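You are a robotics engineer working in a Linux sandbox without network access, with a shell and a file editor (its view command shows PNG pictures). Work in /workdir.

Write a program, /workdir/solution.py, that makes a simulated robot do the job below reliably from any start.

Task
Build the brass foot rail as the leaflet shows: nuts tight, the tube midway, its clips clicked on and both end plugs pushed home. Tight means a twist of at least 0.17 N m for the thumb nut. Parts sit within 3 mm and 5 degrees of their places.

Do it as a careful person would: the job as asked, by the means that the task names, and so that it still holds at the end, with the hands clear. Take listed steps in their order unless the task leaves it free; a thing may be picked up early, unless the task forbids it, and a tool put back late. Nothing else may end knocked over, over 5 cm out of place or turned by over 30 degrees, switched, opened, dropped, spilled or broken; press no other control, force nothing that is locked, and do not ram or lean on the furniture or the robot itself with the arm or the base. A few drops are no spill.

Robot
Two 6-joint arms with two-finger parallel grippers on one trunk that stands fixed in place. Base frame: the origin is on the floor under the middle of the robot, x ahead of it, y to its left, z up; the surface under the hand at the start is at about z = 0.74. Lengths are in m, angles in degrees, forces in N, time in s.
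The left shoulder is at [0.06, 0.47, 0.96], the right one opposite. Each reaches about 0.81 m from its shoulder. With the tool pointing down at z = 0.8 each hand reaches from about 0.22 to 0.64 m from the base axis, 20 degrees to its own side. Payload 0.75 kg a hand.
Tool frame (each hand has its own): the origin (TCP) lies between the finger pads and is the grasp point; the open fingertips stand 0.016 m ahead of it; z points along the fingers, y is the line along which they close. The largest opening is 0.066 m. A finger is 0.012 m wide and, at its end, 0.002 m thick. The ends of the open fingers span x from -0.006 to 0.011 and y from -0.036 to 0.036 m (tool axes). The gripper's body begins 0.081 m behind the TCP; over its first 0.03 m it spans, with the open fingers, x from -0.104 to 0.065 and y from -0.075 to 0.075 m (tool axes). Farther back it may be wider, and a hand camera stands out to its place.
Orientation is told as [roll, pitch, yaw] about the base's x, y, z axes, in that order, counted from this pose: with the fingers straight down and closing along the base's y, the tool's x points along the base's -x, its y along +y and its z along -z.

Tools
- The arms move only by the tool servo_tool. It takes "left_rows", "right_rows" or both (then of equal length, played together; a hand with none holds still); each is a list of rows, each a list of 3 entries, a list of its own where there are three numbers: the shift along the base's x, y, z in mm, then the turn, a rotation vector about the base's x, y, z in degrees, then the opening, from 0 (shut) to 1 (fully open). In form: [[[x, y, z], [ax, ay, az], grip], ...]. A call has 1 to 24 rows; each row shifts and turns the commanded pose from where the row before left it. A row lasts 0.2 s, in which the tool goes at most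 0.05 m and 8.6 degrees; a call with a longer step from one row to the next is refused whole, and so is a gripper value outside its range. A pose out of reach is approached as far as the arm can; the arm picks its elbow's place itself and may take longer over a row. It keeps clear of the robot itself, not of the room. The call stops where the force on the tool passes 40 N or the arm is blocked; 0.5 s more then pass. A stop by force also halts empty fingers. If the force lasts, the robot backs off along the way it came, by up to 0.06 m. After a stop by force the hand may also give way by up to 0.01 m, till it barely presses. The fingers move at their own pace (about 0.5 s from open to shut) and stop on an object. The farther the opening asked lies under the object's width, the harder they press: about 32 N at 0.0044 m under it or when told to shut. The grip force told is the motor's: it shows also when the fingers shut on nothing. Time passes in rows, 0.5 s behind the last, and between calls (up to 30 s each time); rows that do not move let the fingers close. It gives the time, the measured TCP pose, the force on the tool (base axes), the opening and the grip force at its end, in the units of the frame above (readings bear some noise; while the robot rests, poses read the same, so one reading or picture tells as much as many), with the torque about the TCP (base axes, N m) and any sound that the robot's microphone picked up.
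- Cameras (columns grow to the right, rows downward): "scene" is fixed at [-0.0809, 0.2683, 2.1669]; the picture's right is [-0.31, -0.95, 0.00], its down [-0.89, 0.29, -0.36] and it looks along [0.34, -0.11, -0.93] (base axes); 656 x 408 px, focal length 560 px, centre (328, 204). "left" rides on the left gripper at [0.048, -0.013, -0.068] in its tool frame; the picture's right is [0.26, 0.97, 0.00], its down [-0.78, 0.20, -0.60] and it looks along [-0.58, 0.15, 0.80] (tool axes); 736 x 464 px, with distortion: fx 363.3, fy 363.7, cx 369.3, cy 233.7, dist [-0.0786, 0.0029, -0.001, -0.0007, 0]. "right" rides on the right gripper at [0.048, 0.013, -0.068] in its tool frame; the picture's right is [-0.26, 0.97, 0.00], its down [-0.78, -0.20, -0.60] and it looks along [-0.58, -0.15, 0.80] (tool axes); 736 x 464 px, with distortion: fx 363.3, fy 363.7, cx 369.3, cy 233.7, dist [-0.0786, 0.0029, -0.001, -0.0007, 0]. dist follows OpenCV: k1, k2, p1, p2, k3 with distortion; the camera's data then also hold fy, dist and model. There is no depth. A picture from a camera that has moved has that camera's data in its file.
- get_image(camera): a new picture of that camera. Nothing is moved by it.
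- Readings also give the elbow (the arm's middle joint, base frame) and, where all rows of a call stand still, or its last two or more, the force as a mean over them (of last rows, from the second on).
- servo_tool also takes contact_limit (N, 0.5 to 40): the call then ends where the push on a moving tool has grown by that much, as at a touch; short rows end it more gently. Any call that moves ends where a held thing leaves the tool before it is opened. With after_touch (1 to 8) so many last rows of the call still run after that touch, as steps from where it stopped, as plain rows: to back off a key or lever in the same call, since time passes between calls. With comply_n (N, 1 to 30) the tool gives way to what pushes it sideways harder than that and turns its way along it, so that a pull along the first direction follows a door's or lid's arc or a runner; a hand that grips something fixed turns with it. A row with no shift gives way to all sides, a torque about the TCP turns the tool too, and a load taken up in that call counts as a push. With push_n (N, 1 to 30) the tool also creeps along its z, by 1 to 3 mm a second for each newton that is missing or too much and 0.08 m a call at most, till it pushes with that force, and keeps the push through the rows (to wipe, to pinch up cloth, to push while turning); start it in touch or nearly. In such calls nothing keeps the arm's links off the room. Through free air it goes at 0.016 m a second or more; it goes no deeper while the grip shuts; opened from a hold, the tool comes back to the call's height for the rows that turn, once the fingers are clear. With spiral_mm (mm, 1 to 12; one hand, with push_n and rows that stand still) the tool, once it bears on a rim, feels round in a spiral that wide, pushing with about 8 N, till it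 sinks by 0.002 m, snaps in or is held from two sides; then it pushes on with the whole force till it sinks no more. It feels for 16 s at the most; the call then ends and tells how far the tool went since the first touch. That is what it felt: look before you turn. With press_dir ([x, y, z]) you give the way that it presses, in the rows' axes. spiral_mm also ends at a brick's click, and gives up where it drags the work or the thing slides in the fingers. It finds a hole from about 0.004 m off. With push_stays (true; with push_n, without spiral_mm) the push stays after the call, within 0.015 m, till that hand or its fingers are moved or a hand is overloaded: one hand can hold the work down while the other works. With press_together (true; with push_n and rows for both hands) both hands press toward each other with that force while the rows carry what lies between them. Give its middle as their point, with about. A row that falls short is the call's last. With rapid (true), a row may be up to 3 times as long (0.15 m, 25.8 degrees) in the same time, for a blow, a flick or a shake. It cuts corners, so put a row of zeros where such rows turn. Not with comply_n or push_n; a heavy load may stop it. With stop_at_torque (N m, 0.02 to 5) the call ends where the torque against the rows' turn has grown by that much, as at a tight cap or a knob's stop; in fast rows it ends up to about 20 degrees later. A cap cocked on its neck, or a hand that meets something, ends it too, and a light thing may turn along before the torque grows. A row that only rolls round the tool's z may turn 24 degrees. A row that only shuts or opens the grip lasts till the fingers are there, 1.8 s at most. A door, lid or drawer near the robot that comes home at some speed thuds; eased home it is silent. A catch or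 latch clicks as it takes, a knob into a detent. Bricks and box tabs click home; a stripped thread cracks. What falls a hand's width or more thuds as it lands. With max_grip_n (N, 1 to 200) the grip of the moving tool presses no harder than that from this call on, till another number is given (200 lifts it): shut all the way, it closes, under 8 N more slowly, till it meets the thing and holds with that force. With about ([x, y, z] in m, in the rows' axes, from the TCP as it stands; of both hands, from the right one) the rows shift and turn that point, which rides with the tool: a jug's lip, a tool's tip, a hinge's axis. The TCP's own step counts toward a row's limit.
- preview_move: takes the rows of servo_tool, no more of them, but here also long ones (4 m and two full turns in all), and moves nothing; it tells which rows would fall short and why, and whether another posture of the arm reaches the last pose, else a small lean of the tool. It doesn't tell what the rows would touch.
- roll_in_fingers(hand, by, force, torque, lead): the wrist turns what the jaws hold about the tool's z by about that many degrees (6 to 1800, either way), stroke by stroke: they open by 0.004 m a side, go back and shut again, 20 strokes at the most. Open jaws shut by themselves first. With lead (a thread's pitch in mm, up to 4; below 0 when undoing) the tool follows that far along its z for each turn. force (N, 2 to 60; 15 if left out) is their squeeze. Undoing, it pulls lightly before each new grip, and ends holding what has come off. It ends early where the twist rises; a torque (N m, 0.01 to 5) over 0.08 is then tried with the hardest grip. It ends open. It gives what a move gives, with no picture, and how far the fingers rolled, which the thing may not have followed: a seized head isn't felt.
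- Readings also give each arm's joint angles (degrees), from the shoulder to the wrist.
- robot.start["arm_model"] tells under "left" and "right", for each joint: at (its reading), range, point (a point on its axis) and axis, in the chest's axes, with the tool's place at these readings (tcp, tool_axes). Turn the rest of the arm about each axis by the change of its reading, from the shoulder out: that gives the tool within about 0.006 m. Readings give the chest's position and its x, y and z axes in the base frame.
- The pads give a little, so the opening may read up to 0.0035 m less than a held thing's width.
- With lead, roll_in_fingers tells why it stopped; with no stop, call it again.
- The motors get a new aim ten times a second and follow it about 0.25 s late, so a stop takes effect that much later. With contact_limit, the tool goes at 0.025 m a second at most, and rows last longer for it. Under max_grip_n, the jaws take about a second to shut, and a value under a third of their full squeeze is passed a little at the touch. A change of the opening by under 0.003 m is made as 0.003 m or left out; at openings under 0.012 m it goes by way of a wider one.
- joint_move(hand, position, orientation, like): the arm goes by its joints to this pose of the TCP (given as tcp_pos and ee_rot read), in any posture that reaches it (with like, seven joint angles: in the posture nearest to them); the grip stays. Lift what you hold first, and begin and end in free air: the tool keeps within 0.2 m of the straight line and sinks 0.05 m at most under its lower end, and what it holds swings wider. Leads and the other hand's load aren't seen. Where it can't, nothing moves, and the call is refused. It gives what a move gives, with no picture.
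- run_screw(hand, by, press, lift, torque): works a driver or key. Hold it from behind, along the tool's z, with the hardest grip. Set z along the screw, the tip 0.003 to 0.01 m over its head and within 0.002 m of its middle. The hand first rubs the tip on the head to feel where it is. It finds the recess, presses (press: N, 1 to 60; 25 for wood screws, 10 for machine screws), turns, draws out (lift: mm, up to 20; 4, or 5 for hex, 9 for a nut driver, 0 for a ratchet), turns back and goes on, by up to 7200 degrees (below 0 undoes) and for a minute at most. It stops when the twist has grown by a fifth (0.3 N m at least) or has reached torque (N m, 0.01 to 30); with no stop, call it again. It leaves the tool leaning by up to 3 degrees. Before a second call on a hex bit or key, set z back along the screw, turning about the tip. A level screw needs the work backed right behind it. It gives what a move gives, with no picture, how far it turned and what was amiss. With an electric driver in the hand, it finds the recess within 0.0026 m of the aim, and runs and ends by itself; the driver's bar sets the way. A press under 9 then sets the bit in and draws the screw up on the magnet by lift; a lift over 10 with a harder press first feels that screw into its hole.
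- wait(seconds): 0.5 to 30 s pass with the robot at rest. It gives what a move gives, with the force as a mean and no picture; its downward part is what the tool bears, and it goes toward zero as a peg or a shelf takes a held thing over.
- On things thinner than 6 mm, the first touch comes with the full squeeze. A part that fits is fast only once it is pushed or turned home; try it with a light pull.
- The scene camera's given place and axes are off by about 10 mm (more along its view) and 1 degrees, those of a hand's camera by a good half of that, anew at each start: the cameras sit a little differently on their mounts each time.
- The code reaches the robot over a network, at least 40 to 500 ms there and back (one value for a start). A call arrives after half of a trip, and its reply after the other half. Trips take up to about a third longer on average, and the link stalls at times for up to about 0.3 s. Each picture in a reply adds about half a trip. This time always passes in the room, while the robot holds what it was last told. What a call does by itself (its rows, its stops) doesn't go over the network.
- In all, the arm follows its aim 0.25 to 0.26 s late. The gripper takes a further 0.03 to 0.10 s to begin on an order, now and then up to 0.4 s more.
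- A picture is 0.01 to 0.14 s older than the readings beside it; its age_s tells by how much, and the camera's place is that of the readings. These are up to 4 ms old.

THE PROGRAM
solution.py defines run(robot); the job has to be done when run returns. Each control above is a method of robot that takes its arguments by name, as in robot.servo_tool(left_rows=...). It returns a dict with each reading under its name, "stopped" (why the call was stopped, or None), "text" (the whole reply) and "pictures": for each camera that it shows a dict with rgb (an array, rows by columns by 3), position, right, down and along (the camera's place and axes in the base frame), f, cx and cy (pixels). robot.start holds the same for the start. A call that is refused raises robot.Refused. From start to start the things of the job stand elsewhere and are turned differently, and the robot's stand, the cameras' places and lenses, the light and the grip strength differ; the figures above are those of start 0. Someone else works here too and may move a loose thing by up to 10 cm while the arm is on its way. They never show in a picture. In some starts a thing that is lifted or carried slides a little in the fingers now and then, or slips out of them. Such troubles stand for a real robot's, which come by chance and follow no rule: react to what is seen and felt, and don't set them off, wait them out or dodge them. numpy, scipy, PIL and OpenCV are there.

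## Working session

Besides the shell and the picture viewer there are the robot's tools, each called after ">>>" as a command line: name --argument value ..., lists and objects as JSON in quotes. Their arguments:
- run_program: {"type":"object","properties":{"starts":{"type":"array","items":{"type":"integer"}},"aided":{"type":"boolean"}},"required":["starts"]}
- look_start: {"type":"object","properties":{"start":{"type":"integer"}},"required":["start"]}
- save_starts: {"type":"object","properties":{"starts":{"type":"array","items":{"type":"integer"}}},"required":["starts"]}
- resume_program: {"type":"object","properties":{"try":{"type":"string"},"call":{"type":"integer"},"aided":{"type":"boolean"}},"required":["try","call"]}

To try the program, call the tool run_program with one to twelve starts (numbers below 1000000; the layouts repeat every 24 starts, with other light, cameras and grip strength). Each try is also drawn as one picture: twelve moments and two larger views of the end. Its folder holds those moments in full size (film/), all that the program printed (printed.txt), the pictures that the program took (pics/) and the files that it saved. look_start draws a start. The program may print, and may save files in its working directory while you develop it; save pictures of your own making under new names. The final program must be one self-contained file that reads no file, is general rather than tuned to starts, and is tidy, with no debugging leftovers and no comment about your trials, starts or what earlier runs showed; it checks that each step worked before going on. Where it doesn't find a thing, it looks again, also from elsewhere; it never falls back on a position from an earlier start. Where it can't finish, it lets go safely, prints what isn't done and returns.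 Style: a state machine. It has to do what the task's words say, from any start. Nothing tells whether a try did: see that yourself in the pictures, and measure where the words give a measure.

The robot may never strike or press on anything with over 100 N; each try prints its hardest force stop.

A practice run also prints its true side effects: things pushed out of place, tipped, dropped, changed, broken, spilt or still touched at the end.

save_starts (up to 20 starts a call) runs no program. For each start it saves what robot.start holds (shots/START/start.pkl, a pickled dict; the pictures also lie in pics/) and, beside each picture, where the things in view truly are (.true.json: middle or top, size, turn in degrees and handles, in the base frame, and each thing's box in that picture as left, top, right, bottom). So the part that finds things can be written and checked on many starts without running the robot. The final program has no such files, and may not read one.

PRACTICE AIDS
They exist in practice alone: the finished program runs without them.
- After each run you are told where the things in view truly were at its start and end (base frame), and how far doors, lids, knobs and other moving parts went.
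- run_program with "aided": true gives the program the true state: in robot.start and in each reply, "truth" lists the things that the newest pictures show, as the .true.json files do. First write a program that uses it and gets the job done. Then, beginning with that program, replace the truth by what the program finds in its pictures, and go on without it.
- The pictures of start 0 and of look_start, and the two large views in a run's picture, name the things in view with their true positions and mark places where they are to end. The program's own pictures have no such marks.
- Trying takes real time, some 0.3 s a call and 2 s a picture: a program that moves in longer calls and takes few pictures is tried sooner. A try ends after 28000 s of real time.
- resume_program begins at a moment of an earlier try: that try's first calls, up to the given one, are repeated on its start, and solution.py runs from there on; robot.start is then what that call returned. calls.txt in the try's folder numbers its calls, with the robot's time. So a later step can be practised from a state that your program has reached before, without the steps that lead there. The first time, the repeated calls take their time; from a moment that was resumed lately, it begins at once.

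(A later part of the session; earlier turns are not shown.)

```bash
cd /workdir; cat src/47_room.py src/50_rig.py src/55_plan.py
```

```text
# ---------------------------------------------------------------- room for the hands

def box_skin(x, y, z, spacing=12):
    grid = np.stack(np.meshgrid(*[np.linspace(a, b, int((b - a) / spacing) + 2) for a, b in (x, y, z)]), -1)
    inner = np.zeros(grid.shape[:3], bool)
    inner[1:-1, 1:-1, 1:-1] = True
    return grid[~inner] * MM


def finger_skin(side):
    """Points on a finger, as it lies when the hand is shut."""
    z, low, high, inner, outer = np.array([[15.2, -1.5, 9.5, -0.3, 1.5], [-20, -13.5, 17.5, 3.3, 16.3], [-35, -19.5, 22, 4.8, 22.3],
                                           [-50, -25, 28, 6, 25], [-62, -20, 21, 7, 27], [-81, -25, 30, 7, 27]]).T
    points = []
    for level in np.r_[15.2:-45:-3.5, -50:-81:-8]:
        a, b, c, d = (np.interp(-level, -z, edge) for edge in (low, high, inner, outer))
        points += [(x, side * y, level) for x in np.linspace(a, b, 5) for y in (c, d)]
        points += [(x, side * (c + d) / 2, level) for x in (a, b)]
    return np.array(points) * MM


FINGER_SKIN = np.r_[finger_skin(1), finger_skin(-1)]
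FINGER_SIDE = np.repeat([EY, -EY], len(FINGER_SKIN) // 2, 0)
BODY_SKIN = np.r_[box_skin((-30, 30), (-73, 73), (-105, -83)), box_skin((-32, 32), (-32, 32), (-225, -105), 20),
                  box_skin((-102, -32), (-25, 25), (-150, -106)), box_skin((30, 62), (-24, 24), (-92, -68))]
BODY_MARGIN = 7 * MM


class Room:
    """The table and the bodies on it, at their present estimates."""

    def __init__(self, bodies):
        self.bodies = [(body.shape, inv(body.T)) for body in bodies]

    def gap_to(self, points, table=True):
        """The least distance of some points from anything; distances over 3 cm are not told apart."""
        least = min(0.03, points[:, 2].min() - TABLE_Z) if table else 0.03
        middle = points.mean(0)
        size = np.sqrt(((points - middle) ** 2).sum(1).max())
        for shape, back in self.bodies:
            if norm(carry(back, middle) - shape.middle) < size + shape.radius + least:
                local = carry(back, points)
                near = ((local > shape.low - 0.03) & (local < shape.high + 0.03)).all(1)
                if near.any():
                    least = min(least, shape.distance(local[near]).min())
        return least

    def finger_gap(self, T, width, table=True):
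        return self.gap_to(carry(T, FINGER_SKIN + FINGER_SIDE * width / 2), table)

    def body_gap(self, T):
        return self.gap_to(carry(T, BODY_SKIN)) - BODY_MARGIN

    def arm_gap(self, arm, q, load):
        """The least gap of forearm, hand, open fingers and load at joint readings q."""
        T = arm.true_at(q)
        elbow, wrist = arm.linkage.chain(q)[2][2:4]
        least = min(self.body_gap(T), self.finger_gap(T, arm.width),
                    self.gap_to(np.linspace(elbow, wrist, 12) - EZ * 0.03) - 0.015)
        return least if load is None else min(least, self.gap_to(carry(T, load)))


def strain(arm, T):
    """How awkward a pose is for an arm: about 0 to 3, or infinite if it is out of reach."""
    linkage = arm.linkage
    if linkage.stretch(T) > 0.615:
        return np.inf
    q = arm.joints_for(T)
    spare = np.minimum(q - linkage.LOW, linkage.HIGH - q) / DEG
    if spare.min() < 0 or q[4] < 12 * DEG:
        return np.inf
    return float((np.maximum(1 - spare / [20, 10, 25, 25, 12, 25], 0) ** 2).sum()
                 + max(1 - (q[4] / DEG - 12) / 20, 0) ** 2 + 0.3 * (q[3] / 2) ** 2 + 0.1 * (q[5] / 2) ** 2)


# ---------------------------------------------------------------- moving and looking

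class Trouble(Exception):
    """A step did not go as it should."""


class Part(Frame):
    def __init__(self, model, kind):
        super().__init__(model, 6, SHAPES[kind])
        self.kind, self.fitted = kind, False


class Rig:
    """The robot together with the estimate of its hands and of everything on the table."""

    def __init__(self, robot):
        self.robot, self.model = robot, Model()
        self.arms = [Arm(self.model, name, robot.start) for name in HANDS]
        self.left, self.right = self.arms
        self.scene_camera = Frame(self.model)
        self.scene_camera.put(camera_pose(robot.start["pictures"]["scene"]), [8, 8, 10, 0.7, 0.7, 0.7])
        self.parts, self.obstacles, self.reply = [], [], robot.start

    def other(self, arm):
        return self.right if arm is self.left else self.left

    def room(self, *without):
        held = [arm.held for arm in self.arms]
        return Room([b for b in self.parts + self.obstacles if b not in without and b not in held])

    def take(self, reply):
        for arm in self.arms:
            arm.take(reply)
        self.reply = reply
        return reply

    def play(self, courses, speed=1.0, **options):
        """Sends each arm through its (joint command, grip) stations; gives the reason of a stop, if any."""
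        rows = {arm: [] for arm in courses}
        for stations in zip(*courses.values()):
            goals = dict(zip(courses, stations))
            count = 1
            while True:
                steps = {}
                for arm, (q, _) in goals.items():
                    poses = [arm.linkage.forward(p) for p in np.linspace(arm.command, q, count + 1)]
                    steps[arm] = np.array([gap(a, b) for a, b in zip(poses, poses[1:])])
                all_steps = np.vstack(list(steps.values()))
                excess = max(np.linalg.norm(all_steps[:, :3], axis=1).max() / (0.045 * speed),
                             np.linalg.norm(all_steps[:, 3:], axis=1).max() / (8.4 * DEG * min(2 * speed, 2 if options.get("rapid") else 1)))
                if excess <= 1:
                    break
                count = max(count + 1, int(count * excess))
            for arm, (q, grip) in goals.items():
                rows[arm] += [[(s[:3] / MM).tolist(), (s[3:] / DEG).tolist(), float(grip)] for s in steps[arm]]
                arm.command, arm.grip = q, grip
        for first in range(0, len(next(iter(rows.values()))), 24):
            part = {arm.name + "_rows": rows[arm][first:first + 24] for arm in rows}
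            stopped = self.take(self.robot.servo_tool(**part, **options))["stopped"]
            if stopped:
                for arm in courses:
                    self.lose_command(arm)
                return stopped
        return None

    def lose_command(self, arm):
        arm.trim = np.zeros(6)
        arm.command, arm.adrift = arm.command_for(arm.q), True

    def anchor(self, arm):
        """Sets the arm's command anew, in free air, so that it is known exactly."""
        command = arm.command_for(arm.q)
        T = arm.linkage.forward(command)
        angles = Rotation.from_matrix(T[:3, :3] @ TOOL_DOWN).as_euler("xyz", degrees=True)
        try:
            self.take(self.robot.joint_move(hand=arm.name, position=T[:3, 3].tolist(), orientation=angles.tolist(),
                                            like=self.reply[arm.name + "_joint angles"]))
            arm.command, arm.adrift = command, False
        except self.robot.Refused:
            pass

    def line(self, arm, poses, grip=None, push=None, rest=0, pace=8 * DEG):
        """The stations that take the tool along straight lines through true poses."""
        grip = arm.grip if grip is None else grip
        stations, T, q = [], arm.T, arm.q
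        for goal in poses:
            step = gap(T, goal)
            count = 1 + int(max(norm(step[:3]) / 0.03, norm(step[3:]) / pace))
            for i in range(count):
                q, before = arm.joints_for(moved(T, step * (i + 1) / count)), q
                stations.append((arm.command_for(q, arm.way_to(q, before), push), grip))
            T = goal
        return stations + stations[-1:] * rest

    def glide(self, arm, *poses, grip=None, push=None, rest=0, speed=0.5):
        return self.play({arm: self.line(arm, poses, grip, push, rest)}, speed)

    def set_grip(self, arm, width, **options):
        self.play({arm: [(arm.command, min(1.0, width / arm.OPENING))] * 2}, **options)

    def settle(self, goals, slack=(0.7, 0.7, 1.5), point=(0, 0, 0), tries=6):
        """Corrects the commands till a point on each tool is truly where its goal pose puts it."""
        for _ in range(tries):
            courses, wishes = {}, {}
            for arm, T in goals.items():
                miss = np.abs(carry(T, point) - carry(arm.T, point))
                if (miss < np.array(slack) * MM).all() and norm(gap(arm.T, T)[3:]) < 0.7 * DEG:
                    continue
                q = arm.joints_for(T)
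                needed = np.abs(q - arm.q) > np.array([0.04, 0.08, 0.07, 0.12, 0.12, 0.2]) * DEG
                command = np.where(needed, arm.command_for(q, np.sign(q - arm.q)), arm.command)
                detour = command - np.eye(6)[1] * np.sign(command[1] - arm.command_for(q)[1]) * 0.6 * DEG
                courses[arm] = [(detour, arm.grip), (command, arm.grip), (command, arm.grip)]
                wishes[arm] = q, needed
            if not courses:
                return True
            if self.play(courses):
                return False
            for arm, (q, needed) in wishes.items():
                if norm(gap(arm.T, goals[arm])[:3]) > 6 * MM:
                    return False
                arm.trim += needed * np.clip(arm.q - q, -DEG, DEG) * [0.6, 0.6, 0.6, 0.4, 0.4, 0.5]
        return False

    def raised(self, arm, q, rise):
        """Joints of a pose that much higher, drawn in toward the shoulder where the reach needs it."""
        T = shifted(arm.true_at(q), EZ * rise)
        inward = unit((arm.linkage.shoulder - T[:3, 3]) * [1, 1, 0])
        while rise and arm.linkage.stretch(T) > 0.585:
            T = shifted(T, inward * 0.01)
        return arm.joints_for(T)

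    def route(self, arm, goal, margin=0.012):
        """Joint waypoints that keep hand and load clear of everything on the way to a goal."""
        room = self.room()
        load = None if arm.held is None else carry(inv(arm.T) @ arm.held.T, arm.held.shape.hull)
        ends = [room.arm_gap(arm, q, load) for q in (arm.q, goal)]
        options = []
        for rise in (0, 0.03, 0.06, 0.1, 0.14, 0.19):
            way = [arm.q, self.raised(arm, arm.q, rise), self.raised(arm, goal, rise), goal]
            limits = [min(margin, ends[0] - MM), margin, min(margin, ends[1] - MM)]
            if rise == 0:
                limits[1] = min(limits)
            spare = min(room.arm_gap(arm, q, load) - limit for a, b, limit in zip(way, way[1:], limits)
                        for q in np.linspace(a, b, 2 + int(np.abs(b - a) @ [30, 30, 20, 12, 12, 6])))
            if spare >= 0:
                return way[1:]
            options.append((spare, rise, way[1:]))
        return max(options, key=lambda option: option[:2])[2]

    def travel(self, goals, grip=None, rest=2):
        """Takes the arms through free air to true poses."""
        courses = {}
        for arm, T in goals.items():
            way = self.route(arm, arm.joints_for(T))
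            before = [q for q in [arm.q] + way if norm(q - way[-1]) > 1e-3] or way
            commands = [arm.command_for(q) for q in way[:2] if norm(q - way[-1]) > 1e-3 and norm(q - arm.q) > 1e-3]
            last = arm.command_for(way[-1], 0.7 * arm.way_to(way[-1], before[-1]))
            courses[arm] = [(q, arm.grip if grip is None else grip) for q in commands + [last] * (1 + rest)]
        longest = max(map(len, courses.values()))
        courses = {arm: course + course[-1:] * (longest - len(course)) for arm, course in courses.items()}
        stopped = self.play(courses, 0.7 if any(arm.held for arm in goals) else 1.0)
        for arm in goals:
            if arm.adrift and not stopped:
                self.anchor(arm)
        return stopped

    def picture(self, arm=None):
        """A new picture of a hand's camera, or of the scene camera."""
        name = "scene" if arm is None else arm.name
        data = self.robot.get_image(camera=name)["pictures"][name]
        if arm is not None:
            arm.stands_at(between(arm.linkage.forward(arm.q), camera_pose(data) @ inv(arm.mount), 0.6))
        picture = Picture(data, self.scene_camera if arm is None else arm.camera)
        grid = np.stack(np.meshgrid(np.arange(4, picture.width, 12), np.arange(4, picture.height, 12)), -1).reshape(-1, 2)
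        T = picture.camera.T
        seen = cast(self.in_sight(arm), T[:3, 3], picture.rays(grid) @ T[:3, :3].T)[1]
        picture.sort_colours(grid[seen == TABLE])
        return picture

    def in_sight(self, arm):
        return self.parts + ([] if arm is None else arm.fingers)

    def measure(self, picture, bodies):
        """Refines the estimate by the bodies' edges in a picture; gives the share found of each."""
        return self.model.fit([(picture, body) for body in bodies], self.in_sight(picture.camera.parent))


# ---------------------------------------------------------------- choosing grasps

PAD = np.array([3.2, 0, 9]) * MM


class Hold:
    """A way to hold a part: the pads' place on it, the line of closing, and the tool's lean about that line."""

    def __init__(self, point, closing, width, lean, cost=0.0):
        R = np.c_[np.cross(closing, -EZ), closing, -EZ] @ turn(EY * lean * DEG)
        self.tool = pose(np.array(point) * MM - R @ PAD, R)
        self.point, self.lean, self.width = np.array(point) * MM, lean, width * MM
        self.opening = min(self.width + 0.018, Arm.OPENING)
        self.cost = cost + (lean / 45) ** 2 if abs(lean) < 60 else cost + 2


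def holds_for(kind, upright=True):
    leans = (0, 12, -12, 24, -24, 33, -33, 40, -40, 46, -46, -51) if upright else range(-180, 180, 15)
    places = {"block": [((x, 0, 10), EY, 50, abs(x) / 40) for x in (0, 20, -20, 40, -40)],
              "bracket": [((0, 0, 30.5), EX, 23.6, 0)],
              "clip": [((0, 0, 14), EY, 56, 0)],
              "plug": [((0, 0, 31), EY, 38, 0)],
              "nut": [((0, 0, 8.5), EY, 21.6, 0)]}[kind]
    return [Hold(point, closing, width, lean, cost) for point, closing, width, cost in places for lean in leans]


def likenesses(kind):
    """The turns that leave a part looking as it was."""
    return [pose(R=turn(EZ * a * DEG)) for a in range(0, 360, 15 if kind in ("plug", "nut") else 180)]


def backed(T, distance):
    return shifted(T, -T[:3, 2] * distance)


def crowding(room, poses, width):
    """A cost for the hand's nearness to things at these poses; infinite if it would touch."""
    fingers = min(room.finger_gap(T, width, table=False) for T in poses)
    body = min(room.body_gap(T) for T in poses)
    if fingers < 2 * MM or body < 0:
        return np.inf
    return 2 * max(1 - fingers / 0.008, 0) + max(1 - body / 0.012, 0)


def best_reach(arm, room, kind, T_part, hold, opening=None, rise=0.05):
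    """The cheapest tool pose, and its cost, by which an arm holds a part that has this pose."""
    options = []
    for like in likenesses(kind):
        T = T_part @ like @ hold.tool
        cost = strain(arm, T)
        if cost < np.inf and carry(T, FINGER_SKIN[:12])[:, 2].min() > TABLE_Z - MM:
            options.append((cost + 0.3 * (strain(arm, shifted(T, EZ * rise)) + strain(arm, backed(T, 0.055))), T))
    best = np.inf, None
    for cost, T in sorted(options, key=lambda option: option[0]):
        if cost >= best[0]:
            break
        sweep = [T, backed(T, 0.012), backed(T, 0.025), backed(T, 0.05), shifted(T, EZ * 0.02)]
        cost += crowding(room, sweep[:1], opening or hold.opening)
        if cost < best[0]:
            cost += crowding(room, sweep[1:], opening or hold.opening) / 2
            best = min(best, (cost, T), key=lambda option: option[0])
    return best


class Leg:
    """One carry: the arm, its hold, the tool's pose at the grasp, and where the part is put down, if not fitted."""

    def __init__(self, cost, arm, hold, grasp, rest=None):
        self.cost, self.arm, self.hold, self.grasp, self.rest = cost, arm, hold, grasp, rest


def plan_leg(rig, part, finish):
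    """The next carry of a part toward its place; finish(arm, hold) is the cost of fitting it so held."""
    room, kind = rig.room(part), part.kind
    upright = part.T[2, 2] > 0.9
    grasps, endings = [], []
    for arm in rig.arms:
        for hold in holds_for(kind, upright):
            cost, T = best_reach(arm, room, kind, part.T, hold)
            if cost < np.inf:
                grasps.append(Leg(cost + hold.cost, arm, hold, T))
    direct = [Leg(leg.cost + finish(leg.arm, leg.hold), leg.arm, leg.hold, leg.grasp) for leg in grasps]
    best = min(direct, key=lambda leg: leg.cost, default=None)
    if best is None or best.cost < 5:
        return best
    for arm in rig.arms:
        endings += [Leg(finish(arm, hold) + hold.cost, arm, hold, None) for hold in holds_for(kind)]
    grasps = sorted(grasps, key=lambda leg: leg.cost)[:8]
    endings = sorted((leg for leg in endings if leg.cost < np.inf), key=lambda leg: leg.cost)[:8]
    found = 0
    for rest in resting_places(rig, part, room, grasps[0].arm, endings[0].arm) if endings else ():
        least = [min(itertools.chain([(np.inf, None)], (
            (leg.cost + best_reach(leg.arm, room, kind, rest, leg.hold)[0], leg) for leg in legs)),
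            key=lambda option: option[0]) for legs in (grasps, endings)]
        cost, leg = 3 + least[0][0] + least[1][0], least[0][1]
        if cost < best.cost:
            best = Leg(cost, leg.arm, leg.hold, leg.grasp, rest)
        found += cost < np.inf
        if found >= 12:
            break
    return best if best.cost < np.inf else None


def resting_places(rig, part, room, giver, taker):
    """Free poses on the table or the board's middle, those first that both arms reach best."""
    spots = [np.array([x, y, TABLE_Z]) for x in np.arange(0.25, 0.66, 0.025) for y in np.arange(-0.45, 0.46, 0.03)]
    spots += [carry(rig.board.T, (0, y, 0.02)) for y in (-0.02, 0.02)]

    def awkwardness(spot):
        far = [norm((spot - arm.linkage.shoulder)[:2]) for arm in (giver, taker)]
        return sum(((d - 0.45) / 0.15) ** 2 for d in far) + 0.2 * norm(spot - part.p)

    hull = part.shape.hull * [1, 1, 0]
    for spot in sorted(spots, key=awkwardness)[:160]:
        for yaw in (0,) if part.kind in ("plug", "nut") else range(0, 180, 30):
            rest = flat_pose(*spot, yaw * DEG)
            points = carry(rest, hull)
            if points[:, 0].min() > 0.225 and room.gap_to(points + EZ * 0.012, table=False) > 0.0115:
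                yield rest
```

```bash
cd /workdir; cat src/60_carry.py src/70_nuts.py dev/aided.py dev/build.py dev/rec.py dev/e1.py dev/e2.py
```

```text
# ---------------------------------------------------------------- picking up and putting down

def flattened(T, z):
    """The pose, lying level on a surface, that is nearest to T."""
    level = turn(np.cross(T[:3, 2], EZ)) @ T[:3, :3]
    return flat_pose(T[0, 3], T[1, 3], z, yaw_of(pose(R=level)))


def park_pose(arm):
    return pose((0.26, arm.side * 0.44, 1.04), turn(EZ * arm.side * 20 * DEG) @ TOOL_DOWN)


def make_way(rig, arm):
    """Takes an arm to its own side of the table."""
    if norm(arm.p - park_pose(arm)[:3, 3]) > 0.03:
        rig.travel({arm: park_pose(arm)}, rest=0)


def grasp(rig, part, leg):
    arm, hold = leg.arm, leg.hold
    make_way(rig, rig.other(arm))
    relation = inv(part.T) @ leg.grasp
    rig.travel({arm: backed(leg.grasp, 0.055)}, grip=1.0)
    part.loosen([1, 1, 0, 0, 0, 0 if part.kind in ("plug", "nut") else 1])
    found = rig.measure(rig.picture(arm), [part])[0]
    log('grasp', part.kind, arm.name, 'lean', hold.lean, hold.point / MM, 'found', found, 'shift', gap(leg.grasp, part.T @ relation) / U)
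    T = part.T @ relation
    rig.glide(arm, backed(T, 0.022), grip=hold.opening / arm.OPENING)
    rig.settle({arm: backed(T, 0.022)}, (1.5, 1.5, 2.5), tries=3)
    rig.glide(arm, shifted(T, EZ * MM), rest=1)
    rig.settle({arm: shifted(T, EZ * 0.5 * MM)}, (1, 1, 1), tries=4)
    log('  at', gap(T, arm.T) / U)
    rig.set_grip(arm, 0)
    log('  width', arm.width, gap(T, arm.T) / U)
    if abs(arm.width + 0.0015 - hold.width) > 0.005:
        rig.set_grip(arm, hold.opening)
        rig.glide(arm, backed(arm.T, 0.05))
        raise Trouble("the grasp missed")
    local = inv(relation)
    local[[0, 2], 3] = (inv(arm.T) @ part.T)[[0, 2], 3]
    part.put(local, [1.2, 0.5, 1.2, 1.5, 2.5, 1.0], arm)
    arm.held, arm.hold = part, hold
    rig.glide(arm, shifted(arm.T, EZ * 0.05), rest=2)


def check_hold(rig, arm, others=()):
    """Measures how the part sits in the fingers."""
    part = arm.held
    part.loosen([1.5, 0.2, 1.5, 0.7, 3, 0.7])
    before = part.local
    found = rig.measure(rig.picture(arm), [part, *others])
    log('  hold', np.round(found, 2), gap(before, part.local) / U, 'width', arm.width)
    return found[0]


def tool_for(arm, T_part):
    """The tool's pose that gives the held part this pose."""
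    return T_part @ inv(arm.held.local)


def nearest_likeness(arm, T_part, like_tool):
    """Of the equal poses of the held part, that for which the tool is turned most as in like_tool."""
    return min((T_part @ like for like in likenesses(arm.held.kind)),
               key=lambda T: norm(gap(tool_for(arm, T), like_tool)[3:]))


def release(rig, arm, T_part, spread, parent=None, width=None):
    part = arm.held
    rig.set_grip(arm, width or arm.hold.opening)
    arm.held = None
    part.put(T_part if parent is None else inv(parent.T) @ T_part, spread, parent)


def put_down(rig, arm, rest):
    part = arm.held
    planned = best_reach(arm, rig.room(), part.kind, rest, arm.hold)[1]
    rest = nearest_likeness(arm, rest, planned)
    above = shifted(tool_for(arm, rest), EZ * 0.03)
    rig.travel({arm: above})
    check_hold(rig, arm)
    T = tool_for(arm, rest)
    rig.settle({arm: shifted(T, EZ * 0.012)}, (2, 2, 2), tries=2)
    rig.glide(arm, T, push=-1.5 * EZ, rest=1, speed=0.15)
    log('put down', gap(rest, part.T) / U, arm.force)
    release(rig, arm, flattened(part.T, rest[2, 3]), [2, 2, 0.2, 0.1, 0.1, 2])
    rig.glide(arm, backed(arm.T, 0.06), rest=2)
    log('  seen', rig.measure(rig.picture(arm), [part]), gap(rest, part.T) / U)


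def fetch(rig, part, finish):
    """Carries the part till an arm holds it in a way that serves for fitting it."""
    for _ in range(4):
        t0 = time.process_time()
        leg = plan_leg(rig, part, finish)
        if leg is None:
            raise Trouble(f"no way to take the {part.kind}")
        log('plan', part.kind, leg.arm.name, round(leg.cost, 2), None if leg.rest is None else (leg.rest[:3, 3] * 1e3, yaw_of(leg.rest) / DEG), 'time', round(time.process_time() - t0, 1))
        grasp(rig, part, leg)
        if leg.rest is None:
            return leg.arm
        put_down(rig, leg.arm, leg.rest)
    raise Trouble(f"the {part.kind} could not be handed over")



# ---------------------------------------------------------------- turning the nuts

BLOCK_Z, BRACKET_Z, PLATE_Z, THREAD_Z, STUD_Z = 0.0223, 0.0407, 0.0454, 0.052, 0.060
STROKE_OPENING = 0.0275


class Stroke:
    """A clockwise turn of the hand about a stud, from one bearing to another."""

    def __init__(self, cost, arm, hold, first, last):
        self.cost, self.arm, self.hold, self.first, self.last = cost, arm, hold, first, last

    def poses(self, seat, pace):
        count = 2 + int((self.last - self.first) / pace)
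        return [seat @ pose(R=turn(-EZ * a)) @ self.hold.tool for a in np.linspace(self.first, self.last, count)]


def plan_stroke(rig, nut, seat):
    """The longest stroke, with room to spare, that an arm can make round a nut on its seat."""
    room, step = rig.room(nut), 3 * DEG
    best = Stroke(np.inf, None, None, 0, 0)
    for lean in sorted(range(-60, 61, 6), key=abs):
        if best.cost < 1 + (lean / 40) ** 2:
            break
        hold = Hold((0, 0, 9.2 + min(abs(lean), 30) / 15), EY, 21.6, lean)
        poses = [seat @ pose(R=turn(-EZ * i * step)) @ hold.tool for i in range(120)]
        for arm in rig.arms:
            costs, rolls = np.array([strain(arm, T) for T in poses]) / 2, np.zeros(120)
            for i in np.flatnonzero(costs < np.inf):
                upper = carry(poses[i], (FINGER_SKIN + FINGER_SIDE * STROKE_OPENING / 2)[FINGER_SKIN[:, 2] < 0])
                spare = min(room.gap_to(upper), room.body_gap(poses[i]) + 0.004)
                costs[i] += max(1 - spare / 0.004, 0) ** 2 * 4 if spare > -0.003 else np.inf
                rolls[i] = arm.joints_for(poses[i])[5]
            costs[np.abs(rolls - np.roll(rolls, 1)) > 4] = np.inf
            for count in range(4, 56):
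                spans = costs[(np.arange(120)[:, None] + np.arange(count + 1)) % 120]
                total = 50 / count + 0.5 * (spans.mean(1) + spans.max(1)) + (lean / 40) ** 2
                if total.min() < best.cost:
                    best = Stroke(total.min(), arm, hold, total.argmin() * step, (total.argmin() + count) * step)
    if best.arm is None:
        raise Trouble("no hand has room to turn the nut")
    return best
import time
U = np.repeat([MM, DEG], 3)
KIND={'oak block':'block','rail bracket':'bracket','brass tube':'tube','end plug':'plug','thumb nut':'nut','saddle clip':'clip'}
def truepose(t):
    k=KIND[t['name']]
    return flat_pose(t['centre'][0],t['centre'][1],t['foot_top_z'][0],t['yaw']*DEG+(np.pi/2 if k=='tube' else 0))
def save_state(rig,name):
    import pickle
    r=rig.robot; rig.robot=None; rep=rig.reply; rig.reply={k:v for k,v in rep.items() if k!='pictures'}
    if hasattr(rig.model,'outlines'): del rig.model.outlines
    def enc(o):
        if isinstance(o,Frame): return ('F',[id(f) for f in frames].index(id(o)))
        if isinstance(o,Shape): return ('S',[k for k,s in SHAPES.items() if s is o][0]) if any(s is o for s in SHAPES.values()) else ('O','Shape',enc(o.__dict__))
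        if isinstance(o,Model): return ('M',)
        if isinstance(o,(list,tuple)): return ('L',type(o).__name__,[enc(i) for i in o])
        if isinstance(o,dict): return ('D',[(enc(k),enc(v)) for k,v in o.items()])
        if type(o).__name__ in ('Hold','Linkage'): return ('O',type(o).__name__,enc(o.__dict__))
        return ('V',o)
    frames=[rig.scene_camera]+rig.parts+rig.obstacles+[f for a in rig.arms for f in [a,a.camera]+a.fingers]
    pickle.dump(dict(x=rig.model.x,P=rig.model.P,frames=[(type(f).__name__,enc(f.__dict__)) for f in frames],rig=enc(rig.__dict__),call=r.n),open(f'state_{name}.pkl','wb'))
    rig.robot=r; log('SAVED',name,'call',r.n)
def load_state(robot,blob):
    import pickle,base64,zlib
    d=pickle.loads(zlib.decompress(base64.b85decode(blob))); M=Model(); M.x,M.P=d['x'],d['P']
    frames=[object.__new__(globals()[n]) for n,_ in d['frames']]
    def dec(e):
        if e[0]=='F': return frames[e[1]]
        if e[0]=='S': return SHAPES[e[1]]
        if e[0]=='M': return M
        if e[0]=='L': return {'list':list,'tuple':tuple}[e[1]](dec(i) for i in e[2])
        if e[0]=='D': return {dec(k):dec(v) for k,v in e[1]}
        if e[0]=='O':
            o=object.__new__(globals()[e[1]]); o.__dict__.update(dec(e[2])); return o
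        return e[1]
    for f,(_,e) in zip(frames,d['frames']): f.__dict__.update(dec(e))
    rig=object.__new__(Rig); rig.__dict__.update(dec(d['rig'])); rig.robot=robot; robot.n=d['call']
    return rig
def calibrate_fingers(rig,arm):
    for w in (.066,.04,.02):
        if w<.066: rig.set_grip(arm,w)
        f=rig.measure(rig.picture(arm),arm.fingers)
    log('mount',arm.name,np.round(f,2),rig.model.x[arm.camera.index]/U)
    rig.set_grip(arm,.066)
def aided_start(robot):
    rig=Rig(robot)
    for a in rig.arms: rig.anchor(a)
    rig.travel({a:pose((.3,a.side*.42,1.0),turn(EY*15*DEG)@TOOL_DOWN) for a in rig.arms})
    TR={tuple(t['centre']):t for t in robot.start['truth']}
    for a in rig.arms:
        calibrate_fingers(rig,a); TR.update({tuple(t['centre']):t for t in robot.truth})
    rig.picture(); TR.update({tuple(t['centre']):t for t in robot.truth})
    for t in TR.values():
        if t['name'] in KIND:
            p=Part(rig.model,KIND[t['name']]); p.put(truepose(t),[.4,.4,.1,.05,.05,0 if p.kind in('nut','plug') else .4]); rig.parts.append(p)
    tube=[p for p in rig.parts if p.kind=='tube'][0]; tube.loosen([0,3,0,0,0,0])
    rig.board=b=Part(rig.model,'board'); b.put(flat_pose(tube.p[0]+.18,tube.p[1],TABLE_Z,np.pi/2),[3,6,.1,.02,.02,.3]); rig.parts.append(b)
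    for a in rig.arms:
        for yaw,lean,dy in ((0,10,.16),(-70*a.side,20,.12),(60*a.side,-10,.2)):
            R=turn(EZ*yaw*DEG)@TOOL_DOWN@turn(EY*lean*DEG); ray=R@unit(a.mount[:3,:3]@[0,-.25,1]); T=pose(b.p+[0,a.side*dy,.02]-ray*.27-R@a.mount[:3,3],R)
            while a.linkage.stretch(T)>.58: T=shifted(T,unit(a.linkage.shoulder-T[:3,3])*.01)
            rig.travel({a:T}); pic=rig.picture(a); f=rig.measure(pic,[b])
            log('cal',a.name,np.round(f,2),rig.model.x[a.index[6:15]]/np.r_[[DEG]*6,[MM]*3],b.p*1e3)
        make_way(rig,a)
    return rig
def near(rig,kind,x,y): return min((p for p in rig.parts if p.kind==kind),key=lambda p:np.hypot(p.p[0]-x,p.p[1]-y))
def truth_of(rig,kind):
    return [(t['centre'],t['yaw'],t.get('tilt'),t['foot_top_z']) for t in rig.robot.truth if KIND.get(t['name'])==kind]
# build.py final | build.py [state=runs/.../state_x.pkl] exp.py ...
import sys,glob,zlib,base64
parts=[open(f).read() for f in sorted(glob.glob('/workdir/src/*.py'))]
if sys.argv[1:]!=['final']:
    parts.append(open('/workdir/dev/aided.py').read())
    for a in sys.argv[1:]:
        if a.startswith('state='): parts.append('STATE=%r\n'%base64.b85encode(zlib.compress(open(a[6:],'rb').read())))
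        else: parts.append(open(a).read())
    parts.append(open('/workdir/dev/rec.py').read())
open('/workdir/solution.py','w').write(''.join(parts))


# ---- dev recorder
import pickle as _pk, time as _time, traceback as _tb
_logf = open('log.txt', 'w')
def log(*a):
    with np.printoptions(suppress=True, linewidth=220, precision=2):
        _logf.write(' '.join(str(x) for x in a) + '\n'); _logf.flush()
print = log
class Rec:
    def __init__(s, robot):
        s._r = robot; s.start = robot.start; s.Refused = robot.Refused; s._f = open('rec.pkl', 'wb'); s.n = 0; s.truth = None
        s._put('start', {}, robot.start)
    def _put(s, n, a, r):
        r = dict(r); s.truth = r.get('truth', s.truth)
        if 'pictures' in r: r['pictures'] = {c: {k: v for k, v in p.items() if k != 'rgb'} for c, p in r['pictures'].items()}
        _pk.dump((n, a, r), s._f); s._f.flush()
    def __getattr__(s, n):
        def f(**a):
            s.n += 1
            try: r = getattr(s._r, n)(**a)
            except s.Refused as e:
                log('REFUSED', n, e); s._put(n, a, {'refused': str(e)}); raise
            s._put(n, a, r); return r
        return f
    def note(s, **a): _pk.dump(('note', a, {}), s._f)
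_run = run
def run(robot):
    try: _run(Rec(robot))
    except Exception:
        log(_tb.format_exc()); raise
def on_studs(rig,part,side,z):
    goal=lambda: rig.board.T@pose((side*.135,0,z))
    room=rig.room(part)
    finish=lambda arm,hold: best_reach(arm,room,part.kind,goal(),hold,hold.width+.012)[0]+hold.cost
    arm=fetch(rig,part,finish)
    planned=best_reach(arm,room,part.kind,goal(),arm.hold,arm.hold.width+.012)[1]
    like=inv(goal())@nearest_likeness(arm,goal(),planned)
    at=lambda h: tool_for(arm,rig.board.T@pose((side*.135,0,h))@like)
    rig.travel({arm:at(.085)}); check_hold(rig,arm,[rig.board])
    rig.glide(arm,at(.066),rest=2); check_hold(rig,arm,[rig.board])
    ok=rig.settle({arm:at(.063)},(.5,.5,1.5),point=part.local[:3,3]); log('settled',ok,gap(goal()@like,part.T)/U,arm.force)
    for h in (.054,.045,z,z):
        rig.glide(arm,at(h),push=-EZ*(2 if h>z else 4),speed=.15,rest=1); log('down',h,gap(goal()@like,part.T)/U,arm.force)
    check_hold(rig,arm,[rig.board]); log(truth_of(rig,part.kind))
    release(rig,arm,goal()@like,[.5,.5,.3,.1,.1,.3],rig.board,arm.hold.width+.012)
    rig.glide(arm,backed(arm.T,.06),rest=2); log('seen',rig.measure(rig.picture(arm),[part,rig.board]),gap(goal()@like,part.T)/U,truth_of(rig,part.kind))
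def run(robot):
    rig=load_state(robot,STATE)
    blocks=sorted([p for p in rig.parts if p.kind=='block'],key=lambda p:p.p[1])
    on_studs(rig,blocks[0],-1,.02); save_state(rig,'b')
    on_studs(rig,blocks[1],1,.02); save_state(rig,'c')
    br=sorted([p for p in rig.parts if p.kind=='bracket'],key=lambda p:-p.p[0])
    on_studs(rig,br[0],-1,.038); save_state(rig,'d')
    on_studs(rig,br[1],1,.038); save_state(rig,'e')
def nut_truth(rig,xy):
    return [(t['centre'],t['yaw'],t['tilt']) for t in rig.robot.truth if t['name']=='thumb nut' and np.hypot(t['centre'][0]-xy[0],t['centre'][1]-xy[1])<.02]
def run(robot):
    rig=load_state(robot,STATE); R=rig.right
    for p in rig.parts:
        if p.parent is rig.board: p.base[2,3]+=.0023; rig.model.x[p.index[2]]=0
    make_way(rig,rig.left)
    T=pose(carry(rig.board.T,(-.135,0,.0427+.033+.0152)),turn(EZ*90*DEG)@TOOL_DOWN); T=shifted(T,-T[:3,0]*.004)
    rig.travel({R:shifted(T,EZ*.04)},grip=0); rig.glide(R,shifted(T,EZ*.004),rest=1)
    for f in (3,10,20,28):
        rig.glide(R,T,push=-EZ*f,rest=2,speed=.2); log('press',f,gap(T,R.T)/U,R.force,rig.reply['text'][-100:])
    rig.picture(R); log(truth_of(rig,'bracket'),truth_of(rig,'block'))
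    rig.glide(R,shifted(T,EZ*.05))
    nut=near(rig,'nut',.386,-.043); goal=lambda h: rig.board.T@pose((-.185,0,h))
    room=rig.room(nut)
    finish=lambda arm,hold: best_reach(arm,room,'nut',goal(.046),hold,.03)[0]+abs(hold.lean)
    arm=fetch(rig,nut,finish)
    planned=best_reach(arm,room,'nut',goal(.046),arm.hold,.03)[1]
    like=inv(goal(.046))@nearest_likeness(arm,goal(.046),planned)
    at=lambda h: tool_for(arm,goal(h)@like)
    br=near(rig,'bracket',.46,-.116)
    rig.travel({arm:at(.085)}); check_hold(rig,arm,[rig.board,br])
    rig.glide(arm,at(.068),rest=2); check_hold(rig,arm,[rig.board,br]); log('local',nut.local[:3,3]/MM,turn_of(nut.local[:3,:3]@TOOL_DOWN)/DEG)
    ok=rig.settle({arm:at(.063)},(.5,.5,1.5),point=nut.local[:3,3]); log('settled',ok,gap(goal(0)@like,nut.T)/U,arm.force)
    save_state(rig,'f')
    for h in (.059,.057,.055):
        rig.glide(arm,at(h),push=-EZ*1,speed=.15,rest=1); log('down',h,gap(goal(0)@like,nut.T)/U,arm.force,rig.reply['text'][-100:])
    rig.picture(arm); log(nut_truth(rig,goal(0)[:2,3]))
    save_state(rig,'g')
    for i in range(3):
        r=rig.take(robot.roll_in_fingers(hand=arm.name,by=360,force=15,lead=1.0)); log(r['text']); log(gap(goal(0)@like,nut.T)/U)
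        rig.picture(arm); log(nut_truth(rig,goal(0)[:2,3]))
```

View /workdir/start0/pics/000_scene.png

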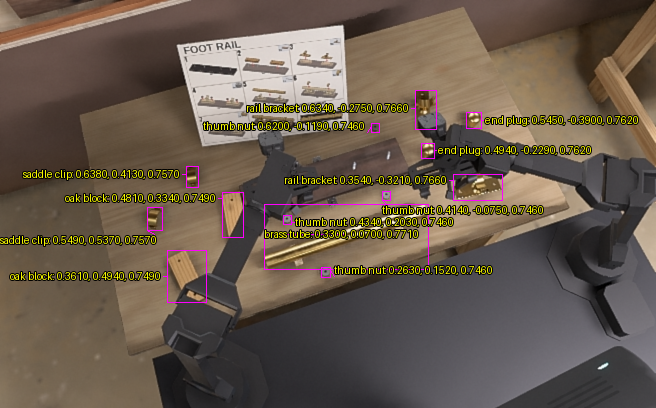

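```bash
cd /workdir; cat dev/e3.py dev/e5.py dev/lib.py dev/t21.py dev/sim.py dev/fake.py dev/replay.py; ls runs v shots/0 shots/0/pics
```

```text
def nut_truth(rig,xy):
    return [(t['centre'],t['yaw'],t['tilt']) for t in rig.robot.truth if t['name']=='thumb nut' and np.hypot(t['centre'][0]-xy[0],t['centre'][1]-xy[1])<.02]
def run(robot):
    rig=load_state(robot,STATE); arm=rig.right; nut=arm.held
    seat=rig.board.T@pose((-.185,0,PLATE_Z))
    release(rig,arm,shifted(seat,EZ*.0066),[.2,.2,.5,0,0,0],rig.board,STROKE_OPENING)
    k=plan_stroke(rig,nut,seat); log(k.arm.name,k.hold.lean,k.first/DEG,k.last/DEG)
    P=k.poses(seat,16*DEG); rig.glide(arm,shifted(arm.T,EZ*.02)); rig.travel({arm:shifted(P[0],EZ*.025)}); rig.glide(arm,shifted(P[0],EZ*.002),rest=1)
    def show(tag,T,pic=True):
        if pic: rig.picture(arm)
        log(tag,gap(T,arm.T)/U,'lag',(arm.command-arm.q)[3:]/DEG,'w',arm.width,'F',arm.force,'M',arm.torque,nut_truth(rig,seat[:2,3]) if pic else '',[l for l in rig.reply['text'].split('\n') if l.split(':')[0] in ('sound','stopped','heard')],[x for x in rig.reply if not x.startswith(('left','right','chest','clock','text','stopped','pictures','truth'))])
    for n in range(18):
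        h=max(0,.002*(1-n/10)); C=[shifted(T,EZ*h) for T in P]
        rig.settle({arm:C[0]},(1.2,1.2,1.2),point=PAD,tries=3); show('start',C[0],False)
        rig.play({arm:[(arm.command,0)]+rig.line(arm,C[1:],0,-EZ*1,rest=1,pace=17*DEG)},rapid=True); show(f'end {n}',C[-1],n%4==0 or n>11)
        if n==12: save_state(rig,'h')
        o=STROKE_OPENING/arm.OPENING
        rig.play({arm:[(arm.command_for(arm.joints_for(C[-1])),o)]*2+rig.line(arm,C[-2::-1],o,rest=1,pace=17*DEG)},rapid=True)
def nut_truth(rig,xy):
    return [(t['yaw']) for t in rig.robot.truth if t['name']=='thumb nut' and np.hypot(t['centre'][0]-xy[0],t['centre'][1]-xy[1])<.02]
def run(robot):
    rig=load_state(robot,STATE); arm=rig.right; nut=near(rig,'nut',.46,-.165)
    seat=rig.board.T@pose((-.185,0,PLATE_Z)); k=plan_stroke(rig,nut,seat)
    at=lambda a: seat@pose(R=turn(-EZ*(k.first+a*DEG)))@k.hold.tool
    def show(tag,T,pic=True):
        if pic: rig.picture(arm)
        log(tag,gap(T,arm.T)[[0,1,2,5]]/U[[0,1,2,5]],'lag',(arm.command-arm.q)[5:]/DEG,'w',arm.width,'M',arm.torque[2],nut_truth(rig,seat[:2,3]) if pic else '',rig.reply['stopped'],rig.reply['right_grasp_force'])
    def back(a):
        o=STROKE_OPENING/arm.OPENING; now=[x for x in range(0,166)]; cur=min(now,key=lambda x:norm(gap(at(x),arm.T)[3:]))
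        rig.play({arm:[(arm.command,o)]*2+rig.line(arm,[at(x) for x in np.linspace(cur,a,8)[1:]],o,rest=1,pace=17*DEG)},rapid=True); rig.settle({arm:at(a)},(1,1,1),point=PAD,tries=3); rig.set_grip(arm,0)
    back(20)
    for a in list(range(26,140,6)):
        rig.glide(arm,at(a),rest=1); show(a,at(a),a%12==2 or 60<a<120)
    for lim,sp in ((.15,.5),(.2,.25),(.25,.25),(.3,.25),(.2,.5)):
        back(60); st=rig.play({arm:rig.line(arm,[at(a) for a in range(65,101,5)],rest=1)},sp,stop_at_torque=lim); show(f'lim {lim}',at(60))
import glob,pickle,sys,time
for _f in sorted(glob.glob('/workdir/src/*.py')): exec(compile(open(_f).read(),_f,'exec'))
np.set_printoptions(suppress=True,linewidth=200,precision=2)
def campose(d): return pose(d['position'],Rotation.from_matrix(np.c_[d['right'],d['down'],d['along']]).as_matrix())
def draw(pic,outlines,sc=2,crop=None,rot=True):
    im=cv2.resize(pic.rgb[:,:,::-1].astype(np.uint8),None,fx=sc,fy=sc,interpolation=cv2.INTER_CUBIC)
    P=[]
    for o in outlines:
        if o.picture is not pic: continue
        px=o.now(); P.append(px)
        tr=getattr(o,'trust',o.weight)/o.weight
        for p,t in zip(px,tr):
            c=(0,255,0) if t>.5 else (0,0,255)
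            cv2.circle(im,tuple(np.round(((p+.5)*sc-.5)*16).astype(int)),int(16*(.6 if sc<3 else 1)),c,-1,cv2.LINE_AA,4)
    if crop and P:
        P=np.vstack(P); c=((P.min(0)+P.max(0))/2*sc).astype(int)
        x=int(np.clip(c[0]-crop[0]//2,0,im.shape[1]-crop[0])); y=int(np.clip(c[1]-crop[1]//2,0,im.shape[0]-crop[1]))
        im=im[y:y+crop[1],x:x+crop[0]]
    return cv2.rotate(im,cv2.ROTATE_180) if rot else im
def grid(ims,cols,f='/workdir/v/a.png'):
    ims=list(ims)
    while len(ims)%cols: ims.append(np.zeros_like(ims[0]))
    cv2.imwrite(f,np.vstack([np.hstack(ims[i:i+cols]) for i in range(0,len(ims),cols)]))
def colours(pic):
    g=np.stack(np.meshgrid(np.arange(4,pic.width,12),np.arange(4,pic.height,12)),-1).reshape(-1,2)
    T=pic.camera.T; d,s,_=cast([],T[:3,3],pic.rays(g)@T[:3,:3].T); pic.sort_colours(g[s==TABLE])
KIND={'oak block':'block','rail bracket':'bracket','brass tube':'tube','end plug':'plug','thumb nut':'nut','saddle clip':'clip'}
def truepose(t):
    k=KIND[t['name']]
    return flat_pose(t['centre'][0],t['centre'][1],t['foot_top_z'][0],t['yaw']*DEG+(np.pi/2 if k=='tube' else 0))

def toolpose(r,h): return pose(r[h+'_tcp_pos'],Rotation.from_euler('xyz',r[h+'_ee_rot'],degrees=True).as_matrix()@TOOL_DOWN)
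def loadrec(d):
    out=[]; f=open(d+'/rec.pkl','rb')
    while True:
        try: out.append(pickle.load(f))
        except (EOFError,pickle.UnpicklingError): return out
def withrgb(d,n,c,p):
    import os
    return {**p,'rgb':cv2.imread(f'{d}/pics/{n:03d}_{c}.png')[:,:,::-1]}
def loadrec(d):
    import os
    out=[]; f=open(d+'/rec.pkl','rb'); files={c:sorted(glob.glob(f'{d}/pics/*_{c}.png'),key=lambda s:int(os.path.basename(s).split('_')[0])) for c in ('left','right','scene')}; k={c:0 for c in files}
    while True:
        try: e=pickle.load(f)
        except (EOFError,pickle.UnpicklingError): return out
        for c,p in e[2].get('pictures',{}).items():
            p['file']=files[c][k[c]] if k[c]<len(files[c]) else None; k[c]+=1
        out.append(e)
def withrgb(p): return {**p,'rgb':cv2.imread(p['file'])[:,:,::-1]}
exec(open('dev/lib.py').read())
# rebuild commands from rows
def commands(dirs):
    out=[]
    for chain in dirs:
        C={}; last={}; L=None
        for d,upto in chain:
            R=[e for e in loadrec(d) if e[0]!='note']
            if L is None:
                st=R[0][2]; L={h:Linkage(st['arm_model'][h],np.array([0,0,st['chest position'][2]])) for h in HANDS}; n=0
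            for name,a,r in R[1:]:
                n+=1
                if n>upto: n-=1; break
                if name=='joint_move' and 'refused' not in r:
                    C[a['hand']]=pose(a['position'],Rotation.from_euler('xyz',a['orientation'],degrees=True).as_matrix()@TOOL_DOWN)
                if name=='servo_tool':
                    for h in HANDS:
                        if h+'_rows' in a and h in C:
                            qs=[L[h].inverse(C[h])]
                            for row in a[h+'_rows']:
                                C[h]=moved(C[h],np.r_[np.array(row[0])*MM,np.array(row[1])*DEG]); qs.append(L[h].inverse(C[h]))
                            q=L[h].inverse(toolpose(r,h)); out.append(dict(d=d,n=n,h=h,cmd=np.array(qs),q=q,q0=last.get(h,q),w=r[h+'_gripper_width'],gf=r[h+'_grasp_force'],mom=L[h].weight_moments(q),J=L[h].jacobian(q),F=r[h+'_wrist_force'],z=r[h+'_tcp_pos'][2]))
                    if r['stopped']: C={}
                if name in('servo_tool','joint_move') and 'refused' not in r:
                    for h in HANDS: last[h]=L[h].inverse(toolpose(r,h))
    return out
if __name__=='__main__':
    D=commands([[('runs/011_start9',30),('runs/012_start9',162),('runs/013_start9',190)]])
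    for j in (1,2,0):
        print('joint',j)
        for e in D:
            dq=(e['q']-e['q0'])[j]/DEG
            if abs(dq)>.15 and e['n']>12: print(f"({e['n']}{e['h'][0]} w{e['w']*1e3:.0f} m{e['mom'][j]:.2f} d{dq:+.1f} e{(e['q']-e['cmd'][-1])[j]/DEG:+.2f})",end=' ')
        print()
# crude stand-in robot: kinematics + flat rendering, only to catch crashes.  python3 dev/sim.py START
import sys,os,pickle,json,runpy,numpy as np,cv2
os.makedirs('/tmp/sim',exist_ok=True); os.chdir('/tmp/sim')
G=runpy.run_path('/workdir/solution.py'); globals().update({k:v for k,v in G.items() if not k.startswith('__')}); exec(open('/workdir/dev/truths.py').read())
COL={TABLE:(165,140,105),WALNUT:(100,80,78),OAK:(215,165,105),BRASS:(170,130,55),STEEL:(140,142,148),BLACK:(45,45,48),ANY:(50,40,30)}
class Sim:
    class Refused(Exception): pass
    def __init__(s,n):
        s.start=st=pickle.load(open(f'/workdir/shots/{n}/start.pkl','rb')); s.truth=st['truth']=things(n); s.t=0
        s.K={h:Linkage(st['arm_model'][h],np.array([0,0,.96])) for h in HANDS}
        s.T={h:pose(st[h+'_tcp_pos'],Rotation.from_euler('xyz',st[h+'_ee_rot'],degrees=True).as_matrix()@TOOL_DOWN) for h in HANDS}; s.C=dict(s.T); s.w={h:.066 for h in HANDS}; s.held={h:None for h in HANDS}
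        s.mount={h:inv(s.T[h])@camera_pose(st['pictures'][h]) for h in HANDS}
        s.B=[[KIND[t['name']],truepose(t)] for t in s.truth if t['name'] in KIND]; tb=[b for b in s.B if b[0]=='tube'][0][1]
        s.B.append(['board',flat_pose(tb[0,3]+.18,tb[1,3],.74,np.pi/2)])
    def reply(s):
        r={'stopped':None,'text':'','clock':s.t}
        for h in HANDS:
            r.update({h+'_tcp_pos':s.T[h][:3,3].tolist(),h+'_ee_rot':Rotation.from_matrix(s.T[h][:3,:3]@TOOL_DOWN).as_euler('xyz',degrees=True).tolist(),h+'_gripper_width':s.w[h],h+'_wrist_force':[0,0,0],h+'_wrist_torque':[0,0,0],h+'_joint angles':[0]*7,h+'_grasp_force':0})
        return r
    def follow(s,h):
        q=s.K[h].inverse(s.C[h]); s.T[h]=s.K[h].forward(q+(s.K[h].weight_moments(q)*[0,2,0,7,7,0]+[0,0,.8,0,-.15,0])*DEG-Arm.FRICTION*np.clip((q-s.K[h].inverse(s.T[h])+(s.K[h].weight_moments(q)*[0,2,0,7,7,0]+[0,0,.8,0,-.15,0])*DEG)/Arm.FRICTION,-1,1))
        if s.held[h]: s.held[h][0][1]=s.T[h]@s.held[h][1]
    def servo_tool(s,left_rows=None,right_rows=None,**k):
        for h,rows in zip(HANDS,(left_rows,right_rows)):
            assert rows is None or 1<=len(rows)<=24
            for d,a,g in rows or ():
                assert norm(d)<=50 and (norm(a)<=8.6 or norm(a)<=24 and norm(d)<1e-3) and 0<=g<=1,(d,a,g)
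                s.C[h]=moved(s.C[h],np.r_[np.array(d)*MM,np.array(a)*DEG]); s.follow(h); w=g*.066
                if s.held[h] and w>s.w[h]+.001: s.held[h]=None
                if not s.held[h]:
                    s.w[h]=w
                    for b in s.B[:-1]:
                        L=inv(s.T[h])@b[1]; P=carry(L,SHAPES[b[0]].points); P=P[(np.abs(P[:,0]-.004)<.04)&(np.abs(P[:,2]-.004)<.02)&(np.abs(P[:,1])<.034)]
                        if len(P) and SHAPES[b[0]].distance(carry(inv(L),[PAD]))[0]<.01 and np.ptp(P[:,1])>w: s.held[h]=(b,L); s.w[h]=np.ptp(P[:,1])-.0015; break
        s.t+=.6+.2*len(left_rows or right_rows); return s.reply()
    def joint_move(s,hand,position,orientation,like=None):
        s.C[hand]=pose(position,Rotation.from_euler('xyz',orientation,degrees=True).as_matrix()@TOOL_DOWN); s.follow(hand); s.t+=1; return s.reply()
    def wait(s,seconds): s.t+=seconds; return s.reply()
    def roll_in_fingers(s,**k): return s.reply()
    def get_image(s,camera):
        d=dict(s.start['pictures'][camera]); T=camera_pose(d) if camera=='scene' else s.T[camera]@s.mount[camera]; pic=Picture(d,None)
        im=np.zeros(d['rgb'].shape,np.uint8); im[:]=COL[TABLE]; L=unit(np.array([.3,.4,.8]))
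        bodies=sorted(s.B,key=lambda b:(b[0]!='board',b[1][2,3]))+([] if camera=='scene' else [[k,s.T[camera]@pose(EY*sg*s.w[camera]/2)] for k,sg in(('finger+',1),('finger-',-1))])
        for k,B in bodies:
            S=SHAPES[k]; P=carry(inv(T)@B,S.triangles.reshape(-1,3)); px=pic.project(P).clip(-3000,3000).reshape(-1,3,2); P=P.reshape(-1,3,3); n=unit(np.cross(P[:,1]-P[:,0],P[:,2]-P[:,0]))
            for i in np.argsort(-P[:,:,2].mean(1)-9*(np.arange(len(P))<12)):
                if n[i]@P[i,0]<0 and P[i,:,2].min()>.004: cv2.fillConvexPoly(im,np.round(px[i]*16).astype(np.int32),(np.array(COL[S.stuff[i]])*(.75+.3*(T[:3,:3]@n[i])@L)).tolist(),cv2.LINE_8,4)
        d.update(rgb=cv2.GaussianBlur(im,(0,0),.8),position=T[:3,3],right=T[:3,0],down=T[:3,1],along=T[:3,2]); s.t+=.2
        return {'pictures':{camera:d},'truth':s.truth}
sim=Sim(int(sys.argv[1])); G['run'](sim); sys.stdout.write(f'sim time {sim.t:.0f}\n')
# a kinematic stand-in robot (no pictures) to catch crashes and time the planner
exec(open('/workdir/dev/lib.py').read()); exec(open('/workdir/dev/truths.py').read()); exec(open('/workdir/dev/aided.py').read())
log=print
def fake_rig(s):
    class R: pass
    r=R(); r.start=pickle.load(open(f'/workdir/shots/{s}/start.pkl','rb')); rig=Rig(r)
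    for t in things(s):
        if t['name'] in KIND:
            p=Part(rig.model,KIND[t['name']]); p.put(truepose(t),[0]*6); rig.parts.append(p)
    tube=[p for p in rig.parts if p.kind=='tube'][0]
    rig.board=b=Part(rig.model,'board'); b.put(flat_pose(tube.p[0]+.18,tube.p[1],TABLE_Z,np.pi/2),[0]*6); rig.parts.append(b)
    return rig
# replay.py RUNDIR [exp.py ...]: runs the current src + experiment on the recorded replies; MEAS list gets (call, picture, outlines, found)
import sys,os,glob,pickle
os.makedirs('/tmp/rp',exist_ok=True)
exec(open('/workdir/dev/lib.py').read())
def log(*a):
    if VERB: print(*a)
VERB=True
class End(Exception): pass
class Replay:
    class Refused(Exception): pass
    def __init__(s,d):
        s.R=[e for e in loadrec(d) if e[0]!='note']; s.n=0; s.i=0; s.truth=None; s.start=s.fix(s.R[0][2])
    def fix(s,r):
        r=dict(r); s.truth=r.get('truth',s.truth)
        if 'pictures' in r: r['pictures']={c:withrgb(p) if p['file'] else p for c,p in r['pictures'].items()}
        return r
    def __getattr__(s,n):
        def f(**a):
            s.n+=1; s.i+=1
            if s.i>=len(s.R) or s.R[s.i][0]!=n: raise End(f'{s.i} {n}')
            if 'refused' in s.R[s.i][2]: raise s.Refused(s.R[s.i][2]['refused'])
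            return s.fix(s.R[s.i][2])
        return f
    def note(s,**a): pass
MEAS=[]
def replay(d,files,hook=None,state=None):
    g=globals()
    exec(open('/workdir/dev/aided.py').read(),g)
    if state:
        import zlib,base64; g['STATE']=base64.b85encode(zlib.compress(open(state,'rb').read()))
    for f in files: exec(compile(open(f).read(),f,'exec'),g)
    g['save_state']=lambda rig,name:None
    rb=Replay(os.path.abspath(d)); old=Rig.measure
    def measure(self,picture,bodies,*a,**k):
        if hook: hook(self,rb,picture,bodies,'before')
        f=old(self,picture,bodies,*a,**k)
        if hook: hook(self,rb,picture,bodies,f)
        return f
    Rig.measure=measure
    try: run(rb)
    except (End,Trouble) as e: print('end',repr(e))
    Rig.measure=old
runs:
002_start1
004_start0
005_start0
005_start1
005_start2
005_start3
006_start0
007_start2
007_start6
007_start9
008_start9
009_start9
010_start9
011_start9
012_start9
013_start9
014_start9
015_start9
016_start9
017_start9

shots/0:
pics
start.pkl

shots/0/pics:
000_left.json
000_left.png
000_left.true.json
000_right.json
000_right.png
000_right.true.json
000_scene.json
000_scene.png
000_scene.true.json

v:
a.png
b.png
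c.png
```

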